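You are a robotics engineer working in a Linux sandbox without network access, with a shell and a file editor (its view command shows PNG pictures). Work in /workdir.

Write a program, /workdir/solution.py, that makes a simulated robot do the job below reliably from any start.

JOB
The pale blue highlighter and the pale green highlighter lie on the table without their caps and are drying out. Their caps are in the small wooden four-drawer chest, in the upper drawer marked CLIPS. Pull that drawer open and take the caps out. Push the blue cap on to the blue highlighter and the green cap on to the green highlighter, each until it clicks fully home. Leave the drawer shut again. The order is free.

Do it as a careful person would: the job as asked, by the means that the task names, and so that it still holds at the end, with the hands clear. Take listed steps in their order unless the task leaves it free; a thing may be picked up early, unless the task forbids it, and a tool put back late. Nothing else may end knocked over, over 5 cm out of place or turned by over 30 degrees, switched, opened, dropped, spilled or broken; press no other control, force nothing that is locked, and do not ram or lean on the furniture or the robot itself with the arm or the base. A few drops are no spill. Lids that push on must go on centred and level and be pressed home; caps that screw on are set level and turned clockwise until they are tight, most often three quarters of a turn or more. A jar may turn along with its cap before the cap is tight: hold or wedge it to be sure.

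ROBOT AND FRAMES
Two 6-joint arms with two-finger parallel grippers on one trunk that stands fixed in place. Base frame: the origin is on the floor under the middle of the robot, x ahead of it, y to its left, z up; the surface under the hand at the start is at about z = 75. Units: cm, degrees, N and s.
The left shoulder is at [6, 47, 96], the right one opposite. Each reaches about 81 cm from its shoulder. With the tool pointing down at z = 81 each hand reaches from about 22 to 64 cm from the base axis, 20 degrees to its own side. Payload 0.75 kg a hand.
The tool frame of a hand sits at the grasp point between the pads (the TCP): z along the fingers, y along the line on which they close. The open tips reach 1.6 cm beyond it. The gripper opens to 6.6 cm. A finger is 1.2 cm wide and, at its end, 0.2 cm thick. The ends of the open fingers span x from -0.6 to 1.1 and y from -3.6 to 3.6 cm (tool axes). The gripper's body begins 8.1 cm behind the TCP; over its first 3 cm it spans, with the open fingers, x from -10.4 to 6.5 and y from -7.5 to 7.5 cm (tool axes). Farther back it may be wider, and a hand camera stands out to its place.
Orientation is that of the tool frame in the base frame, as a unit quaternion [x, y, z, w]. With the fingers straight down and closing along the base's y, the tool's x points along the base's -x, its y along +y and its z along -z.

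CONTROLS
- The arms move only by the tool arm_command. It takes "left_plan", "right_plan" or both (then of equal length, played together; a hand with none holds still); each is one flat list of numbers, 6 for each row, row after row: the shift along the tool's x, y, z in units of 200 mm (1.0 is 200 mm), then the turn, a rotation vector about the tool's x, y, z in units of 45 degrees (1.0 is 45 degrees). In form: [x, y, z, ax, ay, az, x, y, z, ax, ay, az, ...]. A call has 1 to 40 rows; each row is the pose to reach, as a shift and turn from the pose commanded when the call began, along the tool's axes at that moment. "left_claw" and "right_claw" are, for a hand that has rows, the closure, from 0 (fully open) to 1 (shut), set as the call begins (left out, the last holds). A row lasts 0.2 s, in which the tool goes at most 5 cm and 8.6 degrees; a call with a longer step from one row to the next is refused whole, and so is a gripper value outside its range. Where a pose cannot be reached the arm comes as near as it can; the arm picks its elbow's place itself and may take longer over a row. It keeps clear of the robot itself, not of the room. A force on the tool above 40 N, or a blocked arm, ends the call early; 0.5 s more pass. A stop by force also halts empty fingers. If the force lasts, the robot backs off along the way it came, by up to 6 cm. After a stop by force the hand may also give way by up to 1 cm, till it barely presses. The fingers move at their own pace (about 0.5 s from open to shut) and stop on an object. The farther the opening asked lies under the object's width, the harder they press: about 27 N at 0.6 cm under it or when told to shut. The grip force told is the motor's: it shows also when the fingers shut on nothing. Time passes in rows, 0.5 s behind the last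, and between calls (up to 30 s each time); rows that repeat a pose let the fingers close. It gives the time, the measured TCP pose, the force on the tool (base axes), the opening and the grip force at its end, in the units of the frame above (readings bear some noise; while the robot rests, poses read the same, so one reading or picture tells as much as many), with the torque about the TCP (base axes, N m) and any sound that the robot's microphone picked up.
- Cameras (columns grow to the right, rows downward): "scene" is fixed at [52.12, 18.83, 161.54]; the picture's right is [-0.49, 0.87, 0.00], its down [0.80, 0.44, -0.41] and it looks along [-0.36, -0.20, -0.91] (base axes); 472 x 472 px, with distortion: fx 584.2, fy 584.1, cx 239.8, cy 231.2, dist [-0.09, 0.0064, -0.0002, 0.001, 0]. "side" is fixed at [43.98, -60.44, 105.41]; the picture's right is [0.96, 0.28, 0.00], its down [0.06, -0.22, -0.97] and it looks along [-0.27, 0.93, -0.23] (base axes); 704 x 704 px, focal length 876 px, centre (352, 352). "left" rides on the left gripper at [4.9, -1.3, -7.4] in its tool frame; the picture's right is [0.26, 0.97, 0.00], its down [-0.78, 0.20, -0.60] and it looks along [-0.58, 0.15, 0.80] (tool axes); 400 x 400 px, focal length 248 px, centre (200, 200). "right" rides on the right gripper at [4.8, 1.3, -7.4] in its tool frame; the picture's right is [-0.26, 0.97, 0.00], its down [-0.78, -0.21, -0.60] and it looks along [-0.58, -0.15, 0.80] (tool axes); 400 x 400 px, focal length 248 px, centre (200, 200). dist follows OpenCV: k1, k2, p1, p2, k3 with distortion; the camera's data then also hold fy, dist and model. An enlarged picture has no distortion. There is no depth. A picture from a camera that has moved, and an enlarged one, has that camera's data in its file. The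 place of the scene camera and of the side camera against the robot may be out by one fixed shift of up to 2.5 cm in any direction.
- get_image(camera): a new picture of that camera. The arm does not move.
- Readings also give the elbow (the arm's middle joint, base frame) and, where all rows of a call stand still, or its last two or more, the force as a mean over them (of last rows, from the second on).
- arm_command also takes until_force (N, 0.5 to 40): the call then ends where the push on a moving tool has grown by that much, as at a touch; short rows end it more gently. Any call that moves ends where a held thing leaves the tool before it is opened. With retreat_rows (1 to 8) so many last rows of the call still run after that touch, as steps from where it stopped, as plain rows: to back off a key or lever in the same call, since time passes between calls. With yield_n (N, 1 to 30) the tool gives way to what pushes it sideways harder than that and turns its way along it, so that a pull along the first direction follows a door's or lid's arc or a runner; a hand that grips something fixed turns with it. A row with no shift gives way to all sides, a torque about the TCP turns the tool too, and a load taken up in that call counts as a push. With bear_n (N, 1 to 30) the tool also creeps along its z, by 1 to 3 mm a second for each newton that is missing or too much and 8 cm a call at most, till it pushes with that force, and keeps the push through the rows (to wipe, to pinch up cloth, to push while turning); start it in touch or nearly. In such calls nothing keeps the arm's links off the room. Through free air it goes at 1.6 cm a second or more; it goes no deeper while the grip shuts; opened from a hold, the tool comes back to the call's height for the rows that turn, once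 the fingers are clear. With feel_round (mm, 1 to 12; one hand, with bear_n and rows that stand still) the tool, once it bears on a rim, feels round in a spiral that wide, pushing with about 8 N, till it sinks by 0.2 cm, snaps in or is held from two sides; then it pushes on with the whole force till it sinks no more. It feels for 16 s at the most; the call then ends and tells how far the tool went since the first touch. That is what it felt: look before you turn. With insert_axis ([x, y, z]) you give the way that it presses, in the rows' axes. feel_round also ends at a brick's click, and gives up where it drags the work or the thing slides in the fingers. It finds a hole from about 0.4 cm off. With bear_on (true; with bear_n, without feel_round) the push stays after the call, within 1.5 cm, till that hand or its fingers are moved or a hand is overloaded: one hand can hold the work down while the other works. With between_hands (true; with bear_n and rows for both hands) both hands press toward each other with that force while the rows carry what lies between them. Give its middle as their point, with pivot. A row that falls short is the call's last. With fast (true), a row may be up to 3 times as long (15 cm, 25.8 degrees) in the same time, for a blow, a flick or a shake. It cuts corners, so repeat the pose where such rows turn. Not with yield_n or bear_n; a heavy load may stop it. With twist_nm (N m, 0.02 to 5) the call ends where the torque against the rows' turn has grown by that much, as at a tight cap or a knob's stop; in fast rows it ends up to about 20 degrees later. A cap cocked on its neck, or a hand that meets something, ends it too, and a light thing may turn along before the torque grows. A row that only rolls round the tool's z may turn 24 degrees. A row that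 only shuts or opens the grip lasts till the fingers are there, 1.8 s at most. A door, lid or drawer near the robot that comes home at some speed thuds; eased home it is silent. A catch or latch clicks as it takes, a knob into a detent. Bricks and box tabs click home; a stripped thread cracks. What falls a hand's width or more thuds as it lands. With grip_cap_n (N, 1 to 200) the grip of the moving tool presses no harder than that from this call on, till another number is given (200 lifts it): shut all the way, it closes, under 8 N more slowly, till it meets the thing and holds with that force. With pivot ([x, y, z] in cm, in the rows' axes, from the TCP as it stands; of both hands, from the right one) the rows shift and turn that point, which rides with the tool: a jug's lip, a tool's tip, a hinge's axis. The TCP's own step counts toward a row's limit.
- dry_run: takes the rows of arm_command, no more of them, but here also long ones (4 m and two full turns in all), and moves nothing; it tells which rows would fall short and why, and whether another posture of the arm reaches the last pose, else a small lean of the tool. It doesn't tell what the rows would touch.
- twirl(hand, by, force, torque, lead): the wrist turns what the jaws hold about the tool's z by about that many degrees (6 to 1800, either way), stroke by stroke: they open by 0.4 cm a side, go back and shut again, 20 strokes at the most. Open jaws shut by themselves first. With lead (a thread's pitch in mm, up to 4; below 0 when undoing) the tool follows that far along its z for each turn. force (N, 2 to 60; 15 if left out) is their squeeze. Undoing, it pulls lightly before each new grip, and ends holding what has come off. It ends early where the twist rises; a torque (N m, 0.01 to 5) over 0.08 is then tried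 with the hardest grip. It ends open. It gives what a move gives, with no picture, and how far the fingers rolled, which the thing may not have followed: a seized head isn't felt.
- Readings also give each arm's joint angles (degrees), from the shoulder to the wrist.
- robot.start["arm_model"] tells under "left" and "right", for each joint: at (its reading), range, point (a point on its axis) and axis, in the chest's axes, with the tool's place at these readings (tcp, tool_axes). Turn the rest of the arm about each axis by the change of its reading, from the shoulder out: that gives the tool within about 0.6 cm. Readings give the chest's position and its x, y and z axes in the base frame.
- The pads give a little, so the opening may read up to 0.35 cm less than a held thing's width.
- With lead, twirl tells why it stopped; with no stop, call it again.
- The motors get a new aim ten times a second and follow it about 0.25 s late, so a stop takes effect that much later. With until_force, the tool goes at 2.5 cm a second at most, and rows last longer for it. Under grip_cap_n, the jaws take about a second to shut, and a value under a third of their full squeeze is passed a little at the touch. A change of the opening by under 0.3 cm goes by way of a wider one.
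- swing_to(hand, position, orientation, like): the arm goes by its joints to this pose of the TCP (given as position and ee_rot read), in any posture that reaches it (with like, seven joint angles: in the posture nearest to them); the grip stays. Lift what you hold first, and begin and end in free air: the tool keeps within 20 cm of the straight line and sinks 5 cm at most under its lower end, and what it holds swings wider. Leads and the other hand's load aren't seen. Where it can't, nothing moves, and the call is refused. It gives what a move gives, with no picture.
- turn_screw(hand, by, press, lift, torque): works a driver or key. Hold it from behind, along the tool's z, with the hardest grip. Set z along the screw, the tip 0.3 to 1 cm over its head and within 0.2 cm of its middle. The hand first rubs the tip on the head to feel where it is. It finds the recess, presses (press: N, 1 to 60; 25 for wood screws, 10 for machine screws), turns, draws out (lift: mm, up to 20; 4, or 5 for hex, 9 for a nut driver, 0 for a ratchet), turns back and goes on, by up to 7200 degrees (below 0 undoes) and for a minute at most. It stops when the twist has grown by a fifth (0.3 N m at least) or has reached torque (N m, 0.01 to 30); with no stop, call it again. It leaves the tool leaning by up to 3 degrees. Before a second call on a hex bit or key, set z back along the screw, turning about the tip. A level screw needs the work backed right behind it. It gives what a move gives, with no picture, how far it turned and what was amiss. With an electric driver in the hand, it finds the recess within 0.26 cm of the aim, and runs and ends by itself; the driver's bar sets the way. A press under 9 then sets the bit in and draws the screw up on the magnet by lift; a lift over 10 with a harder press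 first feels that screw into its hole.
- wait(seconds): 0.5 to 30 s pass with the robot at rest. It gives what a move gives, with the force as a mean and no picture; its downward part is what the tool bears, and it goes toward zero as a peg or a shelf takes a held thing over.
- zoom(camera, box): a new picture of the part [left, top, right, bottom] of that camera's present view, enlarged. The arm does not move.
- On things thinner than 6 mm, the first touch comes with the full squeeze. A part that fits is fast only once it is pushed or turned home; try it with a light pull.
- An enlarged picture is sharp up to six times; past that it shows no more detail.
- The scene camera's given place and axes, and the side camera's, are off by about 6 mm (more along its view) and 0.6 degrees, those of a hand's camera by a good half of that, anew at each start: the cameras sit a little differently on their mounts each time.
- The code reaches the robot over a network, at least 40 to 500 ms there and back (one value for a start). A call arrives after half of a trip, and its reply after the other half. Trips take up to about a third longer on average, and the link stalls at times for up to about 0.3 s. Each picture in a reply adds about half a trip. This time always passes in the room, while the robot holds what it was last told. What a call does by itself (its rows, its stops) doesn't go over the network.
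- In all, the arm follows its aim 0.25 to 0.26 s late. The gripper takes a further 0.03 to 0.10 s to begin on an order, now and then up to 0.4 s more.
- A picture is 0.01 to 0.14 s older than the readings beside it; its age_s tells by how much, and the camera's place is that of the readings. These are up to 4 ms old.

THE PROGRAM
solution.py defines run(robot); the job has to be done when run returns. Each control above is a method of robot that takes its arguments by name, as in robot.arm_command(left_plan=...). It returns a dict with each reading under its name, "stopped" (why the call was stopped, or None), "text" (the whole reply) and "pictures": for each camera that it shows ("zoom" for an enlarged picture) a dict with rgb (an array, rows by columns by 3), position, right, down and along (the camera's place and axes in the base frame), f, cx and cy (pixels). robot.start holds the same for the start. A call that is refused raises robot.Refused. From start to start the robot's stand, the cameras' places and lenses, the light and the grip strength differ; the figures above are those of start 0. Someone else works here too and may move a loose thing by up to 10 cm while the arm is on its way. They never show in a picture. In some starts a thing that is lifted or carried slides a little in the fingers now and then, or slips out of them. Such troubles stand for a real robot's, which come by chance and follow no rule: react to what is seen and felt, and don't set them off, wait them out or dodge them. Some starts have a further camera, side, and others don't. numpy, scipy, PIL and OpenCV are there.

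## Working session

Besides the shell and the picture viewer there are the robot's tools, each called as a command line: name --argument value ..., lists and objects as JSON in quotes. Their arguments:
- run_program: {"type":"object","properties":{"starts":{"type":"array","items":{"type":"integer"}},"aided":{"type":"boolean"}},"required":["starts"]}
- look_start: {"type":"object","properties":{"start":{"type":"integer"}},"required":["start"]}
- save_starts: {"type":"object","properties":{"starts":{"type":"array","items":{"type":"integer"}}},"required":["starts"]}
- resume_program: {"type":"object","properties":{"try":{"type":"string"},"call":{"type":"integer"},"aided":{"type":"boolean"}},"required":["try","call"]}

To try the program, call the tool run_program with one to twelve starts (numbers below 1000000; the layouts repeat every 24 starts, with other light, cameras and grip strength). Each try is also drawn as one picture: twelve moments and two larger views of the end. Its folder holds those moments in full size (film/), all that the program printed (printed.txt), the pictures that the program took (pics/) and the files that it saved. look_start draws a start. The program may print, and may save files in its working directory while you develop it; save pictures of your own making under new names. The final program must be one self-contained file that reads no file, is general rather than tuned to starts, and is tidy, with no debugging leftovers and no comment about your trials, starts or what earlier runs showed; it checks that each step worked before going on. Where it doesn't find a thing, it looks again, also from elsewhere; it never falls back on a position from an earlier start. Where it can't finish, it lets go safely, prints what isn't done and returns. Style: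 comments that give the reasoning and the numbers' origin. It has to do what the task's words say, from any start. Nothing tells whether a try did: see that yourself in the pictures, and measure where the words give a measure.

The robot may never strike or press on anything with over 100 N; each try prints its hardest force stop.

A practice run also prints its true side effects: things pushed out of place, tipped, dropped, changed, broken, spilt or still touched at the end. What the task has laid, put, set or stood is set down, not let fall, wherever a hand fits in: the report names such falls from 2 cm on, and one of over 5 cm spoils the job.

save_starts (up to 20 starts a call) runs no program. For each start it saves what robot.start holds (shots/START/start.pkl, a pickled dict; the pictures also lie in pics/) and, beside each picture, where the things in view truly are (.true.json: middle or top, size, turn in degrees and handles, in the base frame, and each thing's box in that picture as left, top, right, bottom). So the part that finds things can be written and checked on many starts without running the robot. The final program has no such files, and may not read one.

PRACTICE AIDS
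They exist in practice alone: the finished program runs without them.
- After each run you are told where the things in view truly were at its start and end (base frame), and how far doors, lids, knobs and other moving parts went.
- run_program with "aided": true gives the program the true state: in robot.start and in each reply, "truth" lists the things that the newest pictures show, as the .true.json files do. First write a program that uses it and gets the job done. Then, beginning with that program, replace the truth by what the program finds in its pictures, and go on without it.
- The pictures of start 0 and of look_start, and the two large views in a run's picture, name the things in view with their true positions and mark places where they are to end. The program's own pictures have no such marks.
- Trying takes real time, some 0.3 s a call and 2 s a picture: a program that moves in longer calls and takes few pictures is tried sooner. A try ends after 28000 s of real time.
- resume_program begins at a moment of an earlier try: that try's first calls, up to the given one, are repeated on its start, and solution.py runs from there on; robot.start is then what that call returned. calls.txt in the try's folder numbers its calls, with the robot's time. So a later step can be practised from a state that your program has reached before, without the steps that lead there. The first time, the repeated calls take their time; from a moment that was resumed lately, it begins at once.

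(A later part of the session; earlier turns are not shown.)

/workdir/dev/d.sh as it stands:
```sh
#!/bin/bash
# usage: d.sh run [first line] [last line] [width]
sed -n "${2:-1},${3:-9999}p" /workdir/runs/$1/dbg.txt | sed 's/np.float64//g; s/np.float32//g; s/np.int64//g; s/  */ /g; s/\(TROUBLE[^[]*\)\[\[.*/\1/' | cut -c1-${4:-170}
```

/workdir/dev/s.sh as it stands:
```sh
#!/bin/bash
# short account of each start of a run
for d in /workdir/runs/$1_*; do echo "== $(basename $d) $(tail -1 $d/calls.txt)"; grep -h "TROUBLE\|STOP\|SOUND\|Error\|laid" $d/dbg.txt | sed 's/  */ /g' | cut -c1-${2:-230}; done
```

run_program --starts '[100,101,102,103,104,105,106,107,108,109,110,111]' --aided true

```text
start 100: the program ran to its end; ended at 574 s after 390 calls; force stops 0; side effects: none; picture: runs/030_start100/film.png
truly, at the start (base frame, cm): clips drawer middle [44.8, 10.6, 85.0], slid to 0.03 (shut 0.0, open 11.0); highlighter middle [33.0, -9.4, 75.6], turned -90.0 degrees; highlighter middle [43.0, -9.4, 75.6], turned -90.0 degrees; dial middle [46.0, 22.2, 94.8], turned to 0.0 degrees (shut 0.0, open 355.0); timer middle [46.0, 22.2, 91.7], turned -90.0 degrees; trinket dish middle [46.0, 11.7, 91.2], turned -90.0 degrees; tapes drawer middle [44.8, 22.8, 85.0], slid to 0.04 (shut 0.0, open 11.0); desk chest middle [46.0, 16.7, 82.5], turned -90.0 degrees; erasers drawer middle [44.8, 22.8, 77.8], slid to 0.0 (shut 0.0, open 11.0); badges drawer middle [44.8, 10.6, 77.8], slid to 0.0 (shut 0.0, open 11.0); zebra bookmark middle [58.3, -12.2, 76.5], turned -90.0 degrees; bird bookmark middle [60.2, -6.6, 76.5], turned -90.0 degrees; tape dispenser middle [66.0, 16.5, 78.6], turned -4.0 degrees; wrapped craft mat middle [58.1, -23.9, 75.1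], turned -91.0 degrees; wrapped notebook middle [62.4, -10.1, 75.8], turned -90.0 degrees; glitter pen middle [61.8, -19.2, 75.6], turned 180.0 degrees
truly, at the end (base frame, cm): clips drawer middle [44.7, 10.7, 85.0], slid to 0.0 (shut 0.0, open 11.0); highlighter middle [31.6, -17.9, 75.6], turned -2.0 degrees; highlighter middle [42.5, -10.7, 75.6], turned 0.0 degrees; trinket dish middle [45.9, 11.8, 91.2], turned -91.0 degrees; timer middle [46.0, 22.3, 91.7], turned -91.0 degrees; dial middle [46.0, 22.3, 94.8], turned to 0.0 degrees (shut 0.0, open 355.0); desk chest middle [45.9, 16.8, 82.5], turned -91.0 degrees; tapes drawer middle [44.8, 22.9, 85.0], slid to 0.03 (shut 0.0, open 11.0); badges drawer middle [44.6, 10.7, 77.8], slid to 0.03 (shut 0.0, open 11.0); erasers drawer middle [44.8, 22.9, 77.8], slid to 0.01 (shut 0.0, open 11.0); highlighter cap middle [42.5, -5.4, 75.6], turned 0.0 degrees; zebra bookmark middle [58.3, -12.2, 76.5], turned -90.0 degrees; bird bookmark middle [60.2, -6.6, 76.5], turned -90.0 degrees; highlighter cap middle [31.7, -12.6, 75.6], turned 2.0 degrees; wrapped notebook middle [62.4, -10.1, 75.8], turned -90.0 degrees; wrapped craft mat middle [58.1, -23.9, 75.1], turned -91.0 degrees
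truly, parts that move: clips drawer slides from 0 (shut) to 110 (open) mm: 0.3 at the start, -0 to 108.5 on the way, 0 at the end; dial turns from 0 (shut) to 355 (open) degrees: 0 at the start, 0 to 0 on the way, 0 at the end; tapes drawer slides from 0 (shut) to 110 (open) mm: 0.4 at the start, 0.2 to 0.4 on the way, 0.3 at the end; erasers drawer slides from 0 (shut) to 110 (open) mm: 0 at the start, 0 to 0.1 on the way, 0.1 at the end; badges drawer slides from 0 (shut) to 110 (open) mm: 0 at the start, 0 to 0.4 on the way, 0.3 at the end
Setback: it is no longer where it was seen.
Setback: a pose is out of the left arm's reach.
Setback: the nib does not go into the cap.
Both caps are on and the drawer is shut.

start 101: the program ran to its end; ended at 400 s after 279 calls; force stops 0; side effects: none; picture: runs/030_start101/film.png
truly, at the start (base frame, cm): clips drawer middle [44.8, 15.6, 85.0], slid to 0.03 (shut 0.0, open 11.0); highlighter middle [33.0, -4.4, 75.6], turned -90.0 degrees; highlighter middle [43.0, -4.4, 75.6], turned -90.0 degrees; dial middle [46.0, 27.2, 94.8], turned to 0.0 degrees (shut 0.0, open 355.0); timer middle [46.0, 27.2, 91.7], turned -90.0 degrees; trinket dish middle [46.0, 16.7, 91.2], turned -90.0 degrees; tapes drawer middle [44.8, 27.8, 85.0], slid to 0.04 (shut 0.0, open 11.0); desk chest middle [46.0, 21.7, 82.5], turned -90.0 degrees; badges drawer middle [44.8, 15.6, 77.8], slid to 0.0 (shut 0.0, open 11.0); erasers drawer middle [44.8, 27.8, 77.8], slid to 0.0 (shut 0.0, open 11.0); zebra bookmark middle [58.3, -7.2, 76.5], turned -90.0 degrees; bird bookmark middle [60.2, -1.6, 76.5], turned -90.0 degrees; wrapped notebook middle [62.4, -5.1, 75.8], turned -90.0 degrees; wrapped craft mat middle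 [58.1, -18.9, 75.1], turned -91.0 degrees; glitter pen middle [61.8, -14.2, 75.6], turned 180.0 degrees; pencil middle [64.2, -13.2, 75.4], turned -180.0 degrees
truly, at the end (base frame, cm): clips drawer middle [44.8, 15.5, 85.0], slid to 0.0 (shut 0.0, open 11.0); highlighter middle [33.1, -5.8, 75.6], turned -4.0 degrees; highlighter middle [42.9, -5.7, 75.6], turned -2.0 degrees; trinket dish middle [46.0, 16.6, 91.2], turned -90.0 degrees; timer middle [45.9, 27.1, 91.7], turned -90.0 degrees; dial middle [45.9, 27.1, 94.8], turned to 0.0 degrees (shut 0.0, open 355.0); desk chest middle [45.9, 21.6, 82.5], turned -90.0 degrees; badges drawer middle [44.8, 15.5, 77.8], slid to 0.02 (shut 0.0, open 11.0); tapes drawer middle [44.7, 27.7, 85.0], slid to 0.04 (shut 0.0, open 11.0); highlighter cap middle [33.4, -0.4, 75.6], turned -3.0 degrees; erasers drawer middle [44.7, 27.7, 77.8], slid to 0.0 (shut 0.0, open 11.0); zebra bookmark middle [58.3, -7.2, 76.5], turned -90.0 degrees; highlighter cap middle [43.1, -0.4, 75.6], turned -2.0 degrees; bird bookmark middle [60.2, -1.6, 76.5], turned -90.0 degrees; wrapped notebook middle [62.4, -5.1, 75.8], turned -90.0 degrees; glitter pen middle [61.8, -14.2, 75.6], turned 180.0 degrees
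truly, parts that move: clips drawer slides from 0 (shut) to 110 (open) mm: 0.3 at the start, -0 to 109.6 on the way, 0 at the end; dial turns from 0 (shut) to 355 (open) degrees: 0 at the start, 0 to 0 on the way, 0 at the end; tapes drawer slides from 0 (shut) to 110 (open) mm: 0.4 at the start, 0.4 to 0.4 on the way, 0.4 at the end; badges drawer slides from 0 (shut) to 110 (open) mm: 0 at the start, 0 to 0.2 on the way, 0.2 at the end; erasers drawer slides from 0 (shut) to 110 (open) mm: 0 at the start, 0 to 0 on the way, 0 at the end
Both caps are on and the drawer is shut.

start 102: the program ran to its end; ended at 415 s after 278 calls; force stops 0; side effects: none; picture: runs/030_start102/film.png
truly, at the start (base frame, cm): clips drawer middle [39.8, 10.6, 85.0], slid to 0.03 (shut 0.0, open 11.0); highlighter middle [28.0, -9.4, 75.6], turned -90.0 degrees; highlighter middle [38.0, -9.4, 75.6], turned -90.0 degrees; dial middle [41.0, 22.2, 94.8], turned to 0.0 degrees (shut 0.0, open 355.0); trinket dish middle [41.0, 11.7, 91.2], turned -90.0 degrees; timer middle [41.0, 22.2, 91.7], turned -90.0 degrees; tapes drawer middle [39.8, 22.8, 85.0], slid to 0.04 (shut 0.0, open 11.0); desk chest middle [41.0, 16.7, 82.5], turned -90.0 degrees; badges drawer middle [39.8, 10.6, 77.8], slid to 0.0 (shut 0.0, open 11.0); erasers drawer middle [39.8, 22.8, 77.8], slid to 0.0 (shut 0.0, open 11.0); zebra bookmark middle [53.3, -12.2, 76.5], turned -90.0 degrees; bird bookmark middle [55.2, -6.6, 76.5], turned -90.0 degrees; wrapped notebook middle [57.4, -10.1, 75.8], turned -90.0 degrees; wrapped craft mat middle [53.1, -23.9, 75.1], turned -91.0 degrees; tape dispenser middle [61.0, 16.5, 78.6], turned -4.0 degrees; glitter pen middle [56.8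, -19.2, 75.6], turned 180.0 degrees
truly, at the end (base frame, cm): clips drawer middle [39.8, 10.7, 85.0], slid to 0.0 (shut 0.0, open 11.0); highlighter middle [33.9, -3.8, 75.6], turned -1.0 degrees; highlighter middle [38.2, -10.8, 75.6], turned -1.0 degrees; trinket dish middle [40.9, 11.8, 91.2], turned -90.0 degrees; timer middle [41.0, 22.3, 91.7], turned -90.0 degrees; dial middle [41.0, 22.3, 94.8], turned to 0.0 degrees (shut 0.0, open 355.0); desk chest middle [41.0, 16.8, 82.5], turned -90.0 degrees; tapes drawer middle [39.8, 22.9, 85.0], slid to 0.03 (shut 0.0, open 11.0); badges drawer middle [39.7, 10.7, 77.8], slid to 0.03 (shut 0.0, open 11.0); highlighter cap middle [34.1, 1.6, 75.6], turned -1.0 degrees; erasers drawer middle [39.8, 22.9, 77.8], slid to 0.0 (shut 0.0, open 11.0); highlighter cap middle [38.3, -5.5, 75.6], turned 0.0 degrees; zebra bookmark middle [53.3, -12.2, 76.5], turned -90.0 degrees; bird bookmark middle [55.2, -6.6, 76.5], turned -90.0 degrees; wrapped notebook middle [57.4, -10.1, 75.8], turned -90.0 degrees; glitter pen middle [56.8, -19.2, 75.6], turned 180.0 degrees
truly, parts that move: clips drawer slides from 0 (shut) to 110 (open) mm: 0.3 at the start, -0 to 109.8 on the way, 0 at the end; dial turns from 0 (shut) to 355 (open) degrees: 0 at the start, 0 to 0 on the way, 0 at the end; tapes drawer slides from 0 (shut) to 110 (open) mm: 0.4 at the start, 0.3 to 0.4 on the way, 0.3 at the end; badges drawer slides from 0 (shut) to 110 (open) mm: 0 at the start, 0 to 0.3 on the way, 0.3 at the end; erasers drawer slides from 0 (shut) to 110 (open) mm: 0 at the start, 0 to 0 on the way, 0 at the end
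Setback: it is no longer where it was seen.
Both caps are on and the drawer is shut.

start 103: the program ran to its end; ended at 402 s after 289 calls; force stops 0; side effects: none; picture: runs/030_start103/film.png
truly, at the start (base frame, cm): clips drawer middle [49.7, 10.7, 85.0], slid to 0.03 (shut 0.0, open 11.0); highlighter middle [38.0, -9.3, 75.6], turned -90.0 degrees; highlighter middle [48.0, -9.3, 75.6], turned -90.0 degrees; dial middle [51.0, 22.2, 94.8], turned to 0.0 degrees (shut 0.0, open 355.0); trinket dish middle [51.0, 11.8, 91.2], turned -90.0 degrees; timer middle [51.0, 22.2, 91.7], turned -90.0 degrees; tapes drawer middle [49.7, 22.9, 85.0], slid to 0.04 (shut 0.0, open 11.0); desk chest middle [51.0, 16.7, 82.5], turned -90.0 degrees; badges drawer middle [49.8, 10.6, 77.8], slid to 0.0 (shut 0.0, open 11.0); erasers drawer middle [49.8, 22.8, 77.8], slid to 0.0 (shut 0.0, open 11.0); zebra bookmark middle [63.3, -12.1, 76.5], turned -90.0 degrees; bird bookmark middle [65.2, -6.5, 76.5], turned -90.0 degrees; wrapped craft mat middle [63.1, -23.9, 75.1], turned -91.0 degrees; wrapped notebook middle [67.4, -10.1, 75.8], turned -90.0 degrees; glitter pen middle [66.8, -19.2, 75.6], turned 180.0 degrees; pencil middle [69.2, -18.2, 75.4], turned -180.0 degrees
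truly, at the end (base frame, cm): clips drawer middle [49.8, 10.6, 85.0], slid to 0.0 (shut 0.0, open 11.0); highlighter middle [38.1, -10.7, 75.6], turned -2.0 degrees; highlighter middle [40.4, -14.6, 75.7], turned -180.0 degrees; trinket dish middle [50.9, 11.7, 91.2], turned -90.0 degrees; timer middle [50.9, 22.2, 91.7], turned -90.0 degrees; dial middle [50.9, 22.2, 94.8], turned to 0.0 degrees (shut 0.0, open 355.0); desk chest middle [50.9, 16.7, 82.5], turned -90.0 degrees; tapes drawer middle [49.7, 22.8, 85.0], slid to 0.04 (shut 0.0, open 11.0); badges drawer middle [49.8, 10.6, 77.8], slid to 0.0 (shut 0.0, open 11.0); erasers drawer middle [49.8, 22.8, 77.8], slid to 0.0 (shut 0.0, open 11.0); highlighter cap middle [38.3, -5.3, 75.6], turned -1.0 degrees; highlighter cap middle [40.4, -9.3, 75.8], turned 0.0 degrees; zebra bookmark middle [63.3, -12.1, 76.5], turned -90.0 degrees; bird bookmark middle [65.2, -6.5, 76.5], turned -90.0 degrees; wrapped craft mat middle [63.1, -23.9, 75.1], turned -91.0 degrees; tape dispenser middle [71.0, 16.5, 78.6], turned -4.0 degrees
truly, parts that move: clips drawer slides from 0 (shut) to 110 (open) mm: 0.3 at the start, -0 to 109.4 on the way, 0 at the end; dial turns from 0 (shut) to 355 (open) degrees: 0 at the start, 0 to 0 on the way, 0 at the end; tapes drawer slides from 0 (shut) to 110 (open) mm: 0.4 at the start, 0.4 to 0.4 on the way, 0.4 at the end; badges drawer slides from 0 (shut) to 110 (open) mm: 0 at the start, 0 to 0 on the way, 0 at the end; erasers drawer slides from 0 (shut) to 110 (open) mm: 0 at the start, 0 to 0 on the way, 0 at the end
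Setback: it is no longer where it was seen.
Both caps are on and the drawer is shut.

start 104: the program ran to its end; ended at 470 s after 306 calls; force stops 0; side effects: none; picture: runs/030_start104/film.png
truly, at the start (base frame, cm): clips drawer middle [44.8, 5.6, 85.0], slid to 0.03 (shut 0.0, open 11.0); highlighter middle [33.0, -14.4, 75.6], turned -90.0 degrees; highlighter middle [43.0, -14.4, 75.6], turned -90.0 degrees; dial middle [46.0, 17.2, 94.8], turned to 0.0 degrees (shut 0.0, open 355.0); timer middle [46.0, 17.2, 91.7], turned -90.0 degrees; trinket dish middle [46.0, 6.7, 91.2], turned -90.0 degrees; tapes drawer middle [44.7, 17.8, 85.0], slid to 0.04 (shut 0.0, open 11.0); desk chest middle [46.0, 11.7, 82.5], turned -90.0 degrees; erasers drawer middle [44.8, 17.8, 77.8], slid to 0.0 (shut 0.0, open 11.0); badges drawer middle [44.8, 5.6, 77.8], slid to 0.0 (shut 0.0, open 11.0); zebra bookmark middle [58.3, -17.2, 76.5], turned -90.0 degrees; bird bookmark middle [60.2, -11.6, 76.5], turned -90.0 degrees; wrapped notebook middle [62.4, -15.1, 75.8], turned -90.0 degrees; wrapped craft mat middle [58.1, -28.9, 75.1], turned -91.0 degrees; glitter pen middle [61.8, -24.2, 75.6], turned 180.0 degrees; pencil middle [64.2, -23.2, 75.4], turned -180.0 degrees
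truly, at the end (base frame, cm): clips drawer middle [44.8, 5.6, 85.0], slid to 0.0 (shut 0.0, open 11.0); highlighter middle [33.2, -15.3, 75.6], turned 1.0 degrees; highlighter middle [43.2, -15.1, 75.6], turned -8.0 degrees; trinket dish middle [46.0, 6.7, 91.2], turned -90.0 degrees; timer middle [45.9, 17.2, 91.7], turned -90.0 degrees; dial middle [45.9, 17.2, 94.8], turned to 0.0 degrees (shut 0.0, open 355.0); desk chest middle [45.9, 11.7, 82.5], turned -90.0 degrees; tapes drawer middle [44.7, 17.8, 85.0], slid to 0.04 (shut 0.0, open 11.0); badges drawer middle [44.8, 5.6, 77.8], slid to 0.01 (shut 0.0, open 11.0); erasers drawer middle [44.7, 17.8, 77.8], slid to 0.02 (shut 0.0, open 11.0); highlighter cap middle [33.1, -9.9, 75.6], turned 2.0 degrees; zebra bookmark middle [58.3, -17.2, 76.5], turned -90.0 degrees; highlighter cap middle [43.1, -9.8, 75.6], turned 17.0 degrees; bird bookmark middle [60.2, -11.6, 76.5], turned -90.0 degrees; wrapped notebook middle [62.4, -15.1, 75.8], turned -90.0 degrees; glitter pen middle [61.8, -24.2, 75.6], turned 180.0 degrees
truly, parts that move: clips drawer slides from 0 (shut) to 110 (open) mm: 0.3 at the start, -0 to 108.8 on the way, 0 at the end; dial turns from 0 (shut) to 355 (open) degrees: 0 at the start, 0 to 0 on the way, 0 at the end; tapes drawer slides from 0 (shut) to 110 (open) mm: 0.4 at the start, 0.4 to 0.4 on the way, 0.4 at the end; erasers drawer slides from 0 (shut) to 110 (open) mm: 0 at the start, 0 to 0.3 on the way, 0.2 at the end; badges drawer slides from 0 (shut) to 110 (open) mm: 0 at the start, 0 to 0.1 on the way, 0.1 at the end
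Both caps are on and the drawer is shut.

start 105: the program ran to its end; ended at 452 s after 296 calls; force stops 0; side effects: none; picture: runs/030_start105/film.png
truly, at the start (base frame, cm): clips drawer middle [44.8, 10.6, 85.0], slid to 0.03 (shut 0.0, open 11.0); highlighter middle [33.0, -9.4, 75.6], turned -90.0 degrees; highlighter middle [43.0, -9.4, 75.6], turned -90.0 degrees; dial middle [46.0, 22.2, 94.8], turned to 0.0 degrees (shut 0.0, open 355.0); timer middle [46.0, 22.2, 91.7], turned -90.0 degrees; trinket dish middle [46.0, 11.7, 91.2], turned -90.0 degrees; tapes drawer middle [44.8, 22.8, 85.0], slid to 0.04 (shut 0.0, open 11.0); desk chest middle [46.0, 16.7, 82.5], turned -90.0 degrees; erasers drawer middle [44.8, 22.8, 77.8], slid to 0.0 (shut 0.0, open 11.0); badges drawer middle [44.8, 10.6, 77.8], slid to 0.0 (shut 0.0, open 11.0); zebra bookmark middle [58.3, -12.2, 76.5], turned -90.0 degrees; bird bookmark middle [60.2, -6.6, 76.5], turned -90.0 degrees; tape dispenser middle [66.0, 16.5, 78.6], turned -4.0 degrees; wrapped craft mat middle [58.1, -23.9, 75.1], turned -91.0 degrees; wrapped notebook middle [62.4, -10.1, 75.8], turned -90.0 degrees; glitter pen middle [61.8, -19.2, 75.6], turned 180.0 degrees
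truly, at the end (base frame, cm): clips drawer middle [44.7, 10.6, 85.0], slid to 0.0 (shut 0.0, open 11.0); highlighter middle [32.9, -11.1, 75.6], turned -1.0 degrees; highlighter middle [43.3, -10.8, 75.6], turned -1.0 degrees; trinket dish middle [45.8, 11.8, 91.2], turned -90.0 degrees; timer middle [45.8, 22.2, 91.7], turned -90.0 degrees; dial middle [45.8, 22.2, 94.8], turned to 0.0 degrees (shut 0.0, open 355.0); desk chest middle [45.8, 16.7, 82.5], turned -90.0 degrees; tapes drawer middle [44.5, 22.8, 85.0], slid to 0.05 (shut 0.0, open 11.0); badges drawer middle [44.7, 10.6, 77.8], slid to 0.01 (shut 0.0, open 11.0); erasers drawer middle [44.6, 22.8, 77.8], slid to 0.02 (shut 0.0, open 11.0); highlighter cap middle [33.0, -5.7, 75.6], turned 0.0 degrees; highlighter cap middle [43.4, -5.4, 75.6], turned 0.0 degrees; zebra bookmark middle [58.3, -12.2, 76.5], turned -90.0 degrees; bird bookmark middle [60.2, -6.6, 76.5], turned -90.0 degrees; wrapped notebook middle [62.4, -10.1, 75.8], turned -90.0 degrees; wrapped craft mat middle [58.1, -23.9, 75.1], turned -91.0 degrees
truly, parts that move: clips drawer slides from 0 (shut) to 110 (open) mm: 0.3 at the start, -0 to 109.7 on the way, 0 at the end; dial turns from 0 (shut) to 355 (open) degrees: 0 at the start, 0 to 0 on the way, 0 at the end; tapes drawer slides from 0 (shut) to 110 (open) mm: 0.4 at the start, 0.4 to 0.5 on the way, 0.5 at the end; erasers drawer slides from 0 (shut) to 110 (open) mm: 0 at the start, 0 to 0.2 on the way, 0.2 at the end; badges drawer slides from 0 (shut) to 110 (open) mm: 0 at the start, 0 to 0.1 on the way, 0.1 at the end
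Setback: the cameras have lost sight of pen or cap.
Both caps are on and the drawer is shut.

start 106: the program ran to its end; ended at 437 s after 283 calls; force stops 0; side effects: none; picture: runs/030_start106/film.png
truly, at the start (base frame, cm): clips drawer middle [44.8, 15.6, 85.0], slid to 0.03 (shut 0.0, open 11.0); highlighter middle [33.0, -4.4, 75.6], turned -90.0 degrees; highlighter middle [43.0, -4.4, 75.6], turned -90.0 degrees; dial middle [46.0, 27.2, 94.8], turned to 0.0 degrees (shut 0.0, open 355.0); trinket dish middle [46.0, 16.7, 91.2], turned -90.0 degrees; timer middle [46.0, 27.2, 91.7], turned -90.0 degrees; tapes drawer middle [44.8, 27.8, 85.0], slid to 0.04 (shut 0.0, open 11.0); desk chest middle [46.0, 21.7, 82.5], turned -90.0 degrees; badges drawer middle [44.8, 15.6, 77.8], slid to 0.0 (shut 0.0, open 11.0); erasers drawer middle [44.8, 27.8, 77.8], slid to 0.0 (shut 0.0, open 11.0); zebra bookmark middle [58.3, -7.2, 76.5], turned -90.0 degrees; bird bookmark middle [60.2, -1.6, 76.5], turned -90.0 degrees; wrapped notebook middle [62.4, -5.1, 75.8], turned -90.0 degrees; wrapped craft mat middle [58.1, -18.9, 75.1], turned -91.0 degrees; tape dispenser middle [66.0, 21.5, 78.6], turned -4.0 degrees; glitter pen middle [61.8, -14.2, 75.6], turned 180.0 degrees
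truly, at the end (base frame, cm): clips drawer middle [44.9, 15.6, 85.0], slid to 0.0 (shut 0.0, open 11.0); highlighter middle [32.8, -5.4, 75.6], turned -179.0 degrees; highlighter middle [42.8, -5.7, 75.6], turned -180.0 degrees; trinket dish middle [46.0, 16.7, 91.2], turned -90.0 degrees; timer middle [46.0, 27.2, 91.7], turned -90.0 degrees; dial middle [46.0, 27.2, 94.8], turned to 0.0 degrees (shut 0.0, open 355.0); desk chest middle [46.0, 21.7, 82.5], turned -90.0 degrees; tapes drawer middle [44.7, 27.8, 85.0], slid to 0.04 (shut 0.0, open 11.0); badges drawer middle [44.9, 15.6, 77.8], slid to 0.0 (shut 0.0, open 11.0); erasers drawer middle [44.8, 27.8, 77.8], slid to 0.01 (shut 0.0, open 11.0); highlighter cap middle [32.7, 0.0, 75.6], turned 180.0 degrees; zebra bookmark middle [58.3, -7.2, 76.5], turned -90.0 degrees; highlighter cap middle [42.8, -0.4, 75.6], turned 179.0 degrees; bird bookmark middle [60.2, -1.6, 76.5], turned -90.0 degrees; wrapped notebook middle [62.4, -5.1, 75.8], turned -90.0 degrees; glitter pen middle [61.8, -14.2, 75.6], turned 180.0 degrees
truly, parts that move: clips drawer slides from 0 (shut) to 110 (open) mm: 0.3 at the start, -0 to 110 on the way, 0 at the end; dial turns from 0 (shut) to 355 (open) degrees: 0 at the start, 0 to 0 on the way, 0 at the end; tapes drawer slides from 0 (shut) to 110 (open) mm: 0.4 at the start, 0.4 to 0.4 on the way, 0.4 at the end; badges drawer slides from 0 (shut) to 110 (open) mm: 0 at the start, 0 to 0 on the way, 0 at the end; erasers drawer slides from 0 (shut) to 110 (open) mm: 0 at the start, 0 to 0.1 on the way, 0.1 at the end
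Both caps are on and the drawer is shut.

start 107: the program ran to its end; ended at 375 s after 271 calls; force stops 0; side effects: none; picture: runs/030_start107/film.png
truly, at the start (base frame, cm): clips drawer middle [39.8, 10.6, 85.0], slid to 0.03 (shut 0.0, open 11.0); highlighter middle [28.0, -9.4, 75.6], turned -90.0 degrees; highlighter middle [38.0, -9.4, 75.6], turned -90.0 degrees; dial middle [41.0, 22.2, 94.8], turned to 0.0 degrees (shut 0.0, open 355.0); timer middle [41.0, 22.2, 91.7], turned -90.0 degrees; trinket dish middle [41.0, 11.7, 91.2], turned -90.0 degrees; tapes drawer middle [39.8, 22.8, 85.0], slid to 0.04 (shut 0.0, open 11.0); desk chest middle [41.0, 16.7, 82.5], turned -90.0 degrees; badges drawer middle [39.8, 10.6, 77.8], slid to 0.0 (shut 0.0, open 11.0); erasers drawer middle [39.8, 22.8, 77.8], slid to 0.0 (shut 0.0, open 11.0); zebra bookmark middle [53.3, -12.2, 76.5], turned -90.0 degrees; bird bookmark middle [55.2, -6.6, 76.5], turned -90.0 degrees; wrapped craft mat middle [53.1, -23.9, 75.1], turned -91.0 degrees; wrapped notebook middle [57.4, -10.1, 75.8], turned -90.0 degrees; glitter pen middle [56.8, -19.2, 75.6], turned 180.0 degrees; pencil middle [59.2, -18.2, 75.4], turned -180.0 degrees
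truly, at the end (base frame, cm): clips drawer middle [39.6, 10.7, 85.0], slid to 0.0 (shut 0.0, open 11.0); highlighter middle [28.3, -10.7, 75.6], turned -1.0 degrees; highlighter middle [37.8, -10.6, 75.6], turned -174.0 degrees; trinket dish middle [40.8, 11.7, 91.2], turned -90.0 degrees; timer middle [40.9, 22.2, 91.7], turned -91.0 degrees; dial middle [40.8, 22.2, 94.8], turned to 0.0 degrees (shut 0.0, open 355.0); desk chest middle [40.8, 16.7, 82.5], turned -90.0 degrees; tapes drawer middle [39.6, 22.9, 85.0], slid to 0.03 (shut 0.0, open 11.0); badges drawer middle [39.6, 10.7, 77.8], slid to 0.01 (shut 0.0, open 11.0); erasers drawer middle [39.7, 22.9, 77.8], slid to 0.0 (shut 0.0, open 11.0); zebra bookmark middle [53.3, -12.2, 76.5], turned -90.0 degrees; highlighter cap middle [28.4, -5.4, 75.6], turned 0.0 degrees; highlighter cap middle [37.8, -5.2, 75.6], turned 167.0 degrees; bird bookmark middle [55.2, -6.6, 76.5], turned -90.0 degrees; wrapped notebook middle [57.4, -10.1, 75.8], turned -90.0 degrees; glitter pen middle [56.8, -19.2, 75.6], turned 180.0 degrees
truly, parts that move: clips drawer slides from 0 (shut) to 110 (open) mm: 0.3 at the start, -0 to 110 on the way, 0 at the end; dial turns from 0 (shut) to 355 (open) degrees: 0 at the start, 0 to 0 on the way, 0 at the end; tapes drawer slides from 0 (shut) to 110 (open) mm: 0.4 at the start, 0.3 to 0.4 on the way, 0.3 at the end; badges drawer slides from 0 (shut) to 110 (open) mm: 0 at the start, 0 to 0.1 on the way, 0.1 at the end; erasers drawer slides from 0 (shut) to 110 (open) mm: 0 at the start, 0 to 0.1 on the way, 0 at the end
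Both caps are on and the drawer is shut.

start 108: the program ran to its end; ended at 421 s after 276 calls; force stops 0; side effects: none; picture: runs/030_start108/film.png
truly, at the start (base frame, cm): clips drawer middle [49.7, 10.7, 85.0], slid to 0.03 (shut 0.0, open 11.0); highlighter middle [38.0, -9.3, 75.6], turned -90.0 degrees; highlighter middle [48.0, -9.3, 75.6], turned -90.0 degrees; dial middle [51.0, 22.2, 94.8], turned to 0.0 degrees (shut 0.0, open 355.0); trinket dish middle [51.0, 11.8, 91.2], turned -90.0 degrees; timer middle [51.0, 22.2, 91.7], turned -90.0 degrees; tapes drawer middle [49.7, 22.9, 85.0], slid to 0.04 (shut 0.0, open 11.0); desk chest middle [51.0, 16.7, 82.5], turned -90.0 degrees; badges drawer middle [49.8, 10.6, 77.8], slid to 0.0 (shut 0.0, open 11.0); erasers drawer middle [49.8, 22.8, 77.8], slid to 0.0 (shut 0.0, open 11.0); zebra bookmark middle [63.3, -12.1, 76.5], turned -90.0 degrees; bird bookmark middle [65.2, -6.5, 76.5], turned -90.0 degrees; wrapped craft mat middle [63.1, -23.9, 75.1], turned -91.0 degrees; wrapped notebook middle [67.4, -10.1, 75.8], turned -90.0 degrees; glitter pen middle [66.8, -19.2, 75.6], turned 180.0 degrees; pencil middle [69.2, -18.2, 75.4], turned -180.0 degrees
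truly, at the end (base frame, cm): clips drawer middle [49.9, 10.5, 85.0], slid to 0.0 (shut 0.0, open 11.0); highlighter middle [38.1, -10.5, 75.6], turned -1.0 degrees; highlighter middle [47.9, -10.3, 75.6], turned -1.0 degrees; trinket dish middle [51.1, 11.6, 91.2], turned -89.0 degrees; timer middle [50.9, 22.1, 91.7], turned -89.0 degrees; dial middle [50.9, 22.1, 94.8], turned to 0.0 degrees (shut 0.0, open 355.0); desk chest middle [51.0, 16.6, 82.5], turned -89.0 degrees; tapes drawer middle [49.7, 22.7, 85.0], slid to 0.04 (shut 0.0, open 11.0); badges drawer middle [49.9, 10.5, 77.8], slid to 0.0 (shut 0.0, open 11.0); erasers drawer middle [49.7, 22.7, 77.8], slid to 0.01 (shut 0.0, open 11.0); highlighter cap middle [38.1, -5.1, 75.6], turned 0.0 degrees; highlighter cap middle [48.0, -5.0, 75.6], turned -1.0 degrees; zebra bookmark middle [63.3, -12.1, 76.5], turned -90.0 degrees; bird bookmark middle [65.2, -6.5, 76.5], turned -90.0 degrees; wrapped notebook middle [67.4, -10.1, 75.8], turned -90.0 degrees; glitter pen middle [66.8, -19.2, 75.6], turned 180.0 degrees
truly, parts that move: clips drawer slides from 0 (shut) to 110 (open) mm: 0.3 at the start, -0 to 110 on the way, 0 at the end; dial turns from 0 (shut) to 355 (open) degrees: 0 at the start, 0 to 0 on the way, 0 at the end; tapes drawer slides from 0 (shut) to 110 (open) mm: 0.4 at the start, 0.4 to 0.4 on the way, 0.4 at the end; badges drawer slides from 0 (shut) to 110 (open) mm: 0 at the start, 0 to 0 on the way, 0 at the end; erasers drawer slides from 0 (shut) to 110 (open) mm: 0 at the start, 0 to 0.1 on the way, 0.1 at the end
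Both caps are on and the drawer is shut.

start 109: the program ran to its end; ended at 387 s after 282 calls; force stops 0; side effects: none; picture: runs/030_start109/film.png
truly, at the start (base frame, cm): clips drawer middle [44.7, 5.7, 85.0], slid to 0.03 (shut 0.0, open 11.0); highlighter middle [33.0, -14.3, 75.6], turned -90.0 degrees; highlighter middle [43.0, -14.3, 75.6], turned -90.0 degrees; dial middle [46.0, 17.2, 94.8], turned to 0.0 degrees (shut 0.0, open 355.0); timer middle [46.0, 17.2, 91.7], turned -90.0 degrees; trinket dish middle [46.0, 6.8, 91.2], turned -90.0 degrees; tapes drawer middle [44.7, 17.9, 85.0], slid to 0.04 (shut 0.0, open 11.0); desk chest middle [46.0, 11.7, 82.5], turned -90.0 degrees; erasers drawer middle [44.8, 17.8, 77.8], slid to 0.0 (shut 0.0, open 11.0); badges drawer middle [44.8, 5.6, 77.8], slid to 0.0 (shut 0.0, open 11.0); zebra bookmark middle [58.3, -17.1, 76.5], turned -90.0 degrees; bird bookmark middle [60.2, -11.5, 76.5], turned -90.0 degrees; wrapped notebook middle [62.4, -15.1, 75.8], turned -90.0 degrees; wrapped craft mat middle [58.1, -28.9, 75.1], turned -91.0 degrees; glitter pen middle [61.8, -24.2, 75.6], turned 180.0 degrees; pencil middle [64.2, -23.2, 75.4], turned -180.0 degrees
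truly, at the end (base frame, cm): clips drawer middle [44.9, 5.5, 85.0], slid to 0.0 (shut 0.0, open 11.0); highlighter middle [33.2, -15.2, 75.6], turned 4.0 degrees; highlighter middle [43.4, -15.2, 75.6], turned 2.0 degrees; trinket dish middle [46.0, 6.7, 91.2], turned -89.0 degrees; timer middle [45.9, 17.2, 91.7], turned -89.0 degrees; dial middle [45.9, 17.2, 94.8], turned to 0.0 degrees (shut 0.0, open 355.0); desk chest middle [46.0, 11.7, 82.5], turned -89.0 degrees; tapes drawer middle [44.7, 17.7, 85.0], slid to 0.05 (shut 0.0, open 11.0); badges drawer middle [44.9, 5.5, 77.8], slid to 0.0 (shut 0.0, open 11.0); erasers drawer middle [44.7, 17.7, 77.8], slid to 0.02 (shut 0.0, open 11.0); highlighter cap middle [32.8, -9.9, 75.6], turned 5.0 degrees; highlighter cap middle [43.2, -9.9, 75.6], turned 3.0 degrees; zebra bookmark middle [58.3, -17.1, 76.5], turned -90.0 degrees; bird bookmark middle [60.2, -11.5, 76.5], turned -90.0 degrees; wrapped notebook middle [62.4, -15.1, 75.8], turned -90.0 degrees; glitter pen middle [61.8, -24.2, 75.6], turned 180.0 degrees
truly, parts that move: clips drawer slides from 0 (shut) to 110 (open) mm: 0.3 at the start, 0 to 110 on the way, 0 at the end; dial turns from 0 (shut) to 355 (open) degrees: 0 at the start, 0 to 0 on the way, 0 at the end; tapes drawer slides from 0 (shut) to 110 (open) mm: 0.4 at the start, 0.4 to 0.5 on the way, 0.5 at the end; erasers drawer slides from 0 (shut) to 110 (open) mm: 0 at the start, 0 to 0.2 on the way, 0.2 at the end; badges drawer slides from 0 (shut) to 110 (open) mm: 0 at the start, 0 to 0 on the way, 0 at the end
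Both caps are on and the drawer is shut.

start 110: the program ran to its end; ended at 470 s after 300 calls; force stops 0; side effects: none; picture: runs/030_start110/film.png
truly, at the start (base frame, cm): clips drawer middle [44.7, 10.7, 85.0], slid to 0.03 (shut 0.0, open 11.0); highlighter middle [33.0, -9.3, 75.6], turned -90.0 degrees; highlighter middle [43.0, -9.3, 75.6], turned -90.0 degrees; dial middle [46.0, 22.2, 94.8], turned to 0.0 degrees (shut 0.0, open 355.0); timer middle [46.0, 22.2, 91.7], turned -90.0 degrees; trinket dish middle [46.0, 11.8, 91.2], turned -90.0 degrees; tapes drawer middle [44.7, 22.9, 85.0], slid to 0.04 (shut 0.0, open 11.0); desk chest middle [46.0, 16.7, 82.5], turned -90.0 degrees; erasers drawer middle [44.8, 22.8, 77.8], slid to 0.0 (shut 0.0, open 11.0); badges drawer middle [44.8, 10.6, 77.8], slid to 0.0 (shut 0.0, open 11.0); zebra bookmark middle [58.3, -12.1, 76.5], turned -90.0 degrees; bird bookmark middle [60.2, -6.5, 76.5], turned -90.0 degrees; wrapped notebook middle [62.4, -10.1, 75.8], turned -90.0 degrees; wrapped craft mat middle [58.1, -23.9, 75.1], turned -91.0 degrees; glitter pen middle [61.8, -19.2, 75.6], turned 180.0 degrees; pencil middle [64.2, -18.2, 75.4], turned -180.0 degrees
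truly, at the end (base frame, cm): clips drawer middle [44.7, 10.7, 85.0], slid to 0.0 (shut 0.0, open 11.0); highlighter middle [33.1, -10.7, 75.6], turned 0.0 degrees; highlighter middle [43.7, -10.3, 75.6], turned 0.0 degrees; trinket dish middle [45.8, 11.7, 91.2], turned -90.0 degrees; timer middle [45.9, 22.2, 91.7], turned -90.0 degrees; dial middle [45.9, 22.2, 94.8], turned to 0.0 degrees (shut 0.0, open 355.0); desk chest middle [45.9, 16.8, 82.5], turned -90.0 degrees; tapes drawer middle [44.7, 22.9, 85.0], slid to 0.05 (shut 0.0, open 11.0); badges drawer middle [44.7, 10.7, 77.8], slid to 0.01 (shut 0.0, open 11.0); erasers drawer middle [44.7, 22.9, 77.8], slid to 0.0 (shut 0.0, open 11.0); highlighter cap middle [33.0, -5.3, 75.6], turned 1.0 degrees; highlighter cap middle [43.6, -4.9, 75.6], turned 1.0 degrees; zebra bookmark middle [58.3, -12.1, 76.5], turned -90.0 degrees; bird bookmark middle [60.2, -6.5, 76.5], turned -90.0 degrees; wrapped notebook middle [62.4, -10.1, 75.8], turned -90.0 degrees; glitter pen middle [61.8, -19.2, 75.6], turned 180.0 degrees
truly, parts that move: clips drawer slides from 0 (shut) to 110 (open) mm: 0.3 at the start, -0 to 109.7 on the way, 0 at the end; dial turns from 0 (shut) to 355 (open) degrees: 0 at the start, 0 to 0 on the way, 0 at the end; tapes drawer slides from 0 (shut) to 110 (open) mm: 0.4 at the start, 0.4 to 0.5 on the way, 0.5 at the end; erasers drawer slides from 0 (shut) to 110 (open) mm: 0 at the start, 0 to 0 on the way, 0 at the end; badges drawer slides from 0 (shut) to 110 (open) mm: 0 at the start, 0 to 0.1 on the way, 0.1 at the end
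Setback: the cameras have lost sight of pen or cap.
Both caps are on and the drawer is shut.

start 111: the program ran to its end; ended at 494 s after 324 calls; force stops 0; side effects: none; picture: runs/030_start111/film.png
truly, at the start (base frame, cm): clips drawer middle [44.8, 15.6, 85.0], slid to 0.03 (shut 0.0, open 11.0); highlighter middle [33.0, -4.4, 75.6], turned -90.0 degrees; highlighter middle [43.0, -4.4, 75.6], turned -90.0 degrees; dial middle [46.0, 27.2, 94.8], turned to 0.0 degrees (shut 0.0, open 355.0); timer middle [46.0, 27.2, 91.7], turned -90.0 degrees; trinket dish middle [46.0, 16.7, 91.2], turned -90.0 degrees; tapes drawer middle [44.8, 27.8, 85.0], slid to 0.04 (shut 0.0, open 11.0); desk chest middle [46.0, 21.7, 82.5], turned -90.0 degrees; erasers drawer middle [44.8, 27.8, 77.8], slid to 0.0 (shut 0.0, open 11.0); badges drawer middle [44.8, 15.6, 77.8], slid to 0.0 (shut 0.0, open 11.0); zebra bookmark middle [58.3, -7.2, 76.5], turned -90.0 degrees; wrapped craft mat middle [58.1, -18.9, 75.1], turned -91.0 degrees; bird bookmark middle [60.2, -1.6, 76.5], turned -90.0 degrees; glitter pen middle [61.8, -14.2, 75.6], turned 180.0 degrees; wrapped notebook middle [62.4, -5.1, 75.8], turned -90.0 degrees; bear sticky note pack middle [57.6, -28.0, 75.2], turned -90.0 degrees
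truly, at the end (base frame, cm): clips drawer middle [44.8, 15.7, 85.0], slid to 0.0 (shut 0.0, open 11.0); highlighter middle [33.1, -5.5, 75.6], turned -2.0 degrees; highlighter middle [43.2, -5.7, 75.6], turned -2.0 degrees; trinket dish middle [45.9, 16.9, 91.2], turned -90.0 degrees; timer middle [46.0, 27.3, 91.7], turned -90.0 degrees; dial middle [46.0, 27.3, 94.8], turned to 0.0 degrees (shut 0.0, open 355.0); desk chest middle [46.0, 21.8, 82.5], turned -90.0 degrees; tapes drawer middle [44.8, 27.9, 85.0], slid to 0.03 (shut 0.0, open 11.0); badges drawer middle [44.8, 15.7, 77.8], slid to 0.03 (shut 0.0, open 11.0); erasers drawer middle [44.8, 27.9, 77.8], slid to 0.0 (shut 0.0, open 11.0); highlighter cap middle [33.3, -0.1, 75.6], turned -2.0 degrees; zebra bookmark middle [58.3, -7.2, 76.5], turned -90.0 degrees; highlighter cap middle [43.4, -0.3, 75.6], turned -2.0 degrees; bird bookmark middle [60.2, -1.6, 76.5], turned -90.0 degrees; wrapped notebook middle [62.4, -5.1, 75.8], turned -90.0 degrees; glitter pen middle [61.8, -14.2, 75.6], turned 180.0 degrees
truly, parts that move: clips drawer slides from 0 (shut) to 110 (open) mm: 0.3 at the start, -0 to 110 on the way, 0 at the end; dial turns from 0 (shut) to 355 (open) degrees: 0 at the start, 0 to 0 on the way, 0 at the end; tapes drawer slides from 0 (shut) to 110 (open) mm: 0.4 at the start, 0.3 to 0.4 on the way, 0.3 at the end; erasers drawer slides from 0 (shut) to 110 (open) mm: 0 at the start, 0 to 0 on the way, 0 at the end; badges drawer slides from 0 (shut) to 110 (open) mm: 0 at the start, 0 to 0.3 on the way, 0.3 at the end
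Both caps are on and the drawer is shut.
```

```bash
cd /workdir/dev; ./s.sh 030 150 | grep -v "laid\|snap"; ./d.sh 030_start100 | grep -n "TROUBLE"; ./d.sh 030_start105 | grep -n "TROUBLE"; ./d.sh 030_start110 | grep -n "TROUBLE"
```

```text
== 030_start100 390 574.3 s get_image
[54 t=68] TROUBLE it is no longer where it was seen [[31.6, -15.9, 75.6, -145.0, 90], [43.0, -9.4, 75.6, -90.0, 90], [34.9, 11.0, 85.0, -92.0, 0]]
[114 t=165] TROUBLE slid? [0.39 0.83 0.64 0.85]
[127 t=199] TROUBLE a pose is out of the left arm's reach [[28.7, -15.2, 85.1, -86.0, 26], [43.0, -9.4, 75.6, -90.0, 90], [28.8, -4.8, 94.3, 95.0, 38]
[206 t=284] TROUBLE the nib does not go into the cap [[34.6, -13.2, 89.5, -76.0, 38], [43.0, -9.4, 75.6, -90.0, 90], [33.9, -4.6, 101.5, 102.0, 37], [
== 030_start101 279 399.7 s get_image
== 030_start102 278 414.6 s get_image
[54 t=70] TROUBLE it is no longer where it was seen [[33.7, -2.6, 75.6, -29.0, 90], [38.0, -9.4, 75.6, -90.0, 90], [30.1, 10.5, 85.0, -90.0, 0], [30.1
== 030_start103 289 401.9 s get_image
[157 t=218] TROUBLE it is no longer where it was seen [[38.1, -10.7, 75.6, -2.0, 90], [40.6, -13.3, 75.6, -147.0, 90], [40.1, 6.5, 85.0, -90.0, 0], [3
== 030_start104 306 469.6 s get_image
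== 030_start105 296 451.7 s get_image
[101 t=142] TROUBLE lost [0.83 0. 0.63 0.88]
[102 t=154] TROUBLE the cameras have lost sight of pen or cap [[30.9, -16.9, 88.5, -90.0, 46], [43.0, -9.4, 75.6, -90.0, 90], [31.5, -4.5, 98.7, 89.0,
== 030_start106 283 436.5 s get_image
== 030_start107 271 374.8 s get_image
== 030_start108 276 420.6 s get_image
== 030_start109 282 387.1 s get_image
[122 t=153] TROUBLE slid? [0.86 0.96 0.78 0.56]
== 030_start110 300 469.5 s get_image
[108 t=164] TROUBLE lost [0.89 0.39 0.83 0.79]
[109 t=170] TROUBLE the cameras have lost sight of pen or cap [[33.6, -8.7, 90.2, -79.0, 53], [43.0, -9.3, 75.6, -90.0, 90], [31.7, 3.4, 100.0, 98.0, 
== 030_start111 324 493.9 s get_image
23:[54 t=68] TROUBLE it is no longer where it was seen 
67:[114 t=165] TROUBLE slid? [0.39 0.83 0.64 0.85]
73:[127 t=199] TROUBLE a pose is out of the left arm's reach 
97:[206 t=284] TROUBLE the nib does not go into the cap 
57:[101 t=142] TROUBLE lost [0.83 0. 0.63 0.88]
58:[102 t=154] TROUBLE the cameras have lost sight of pen or cap 
59:[108 t=164] TROUBLE lost [0.89 0.39 0.83 0.79]
60:[109 t=170] TROUBLE the cameras have lost sight of pen or cap 
```

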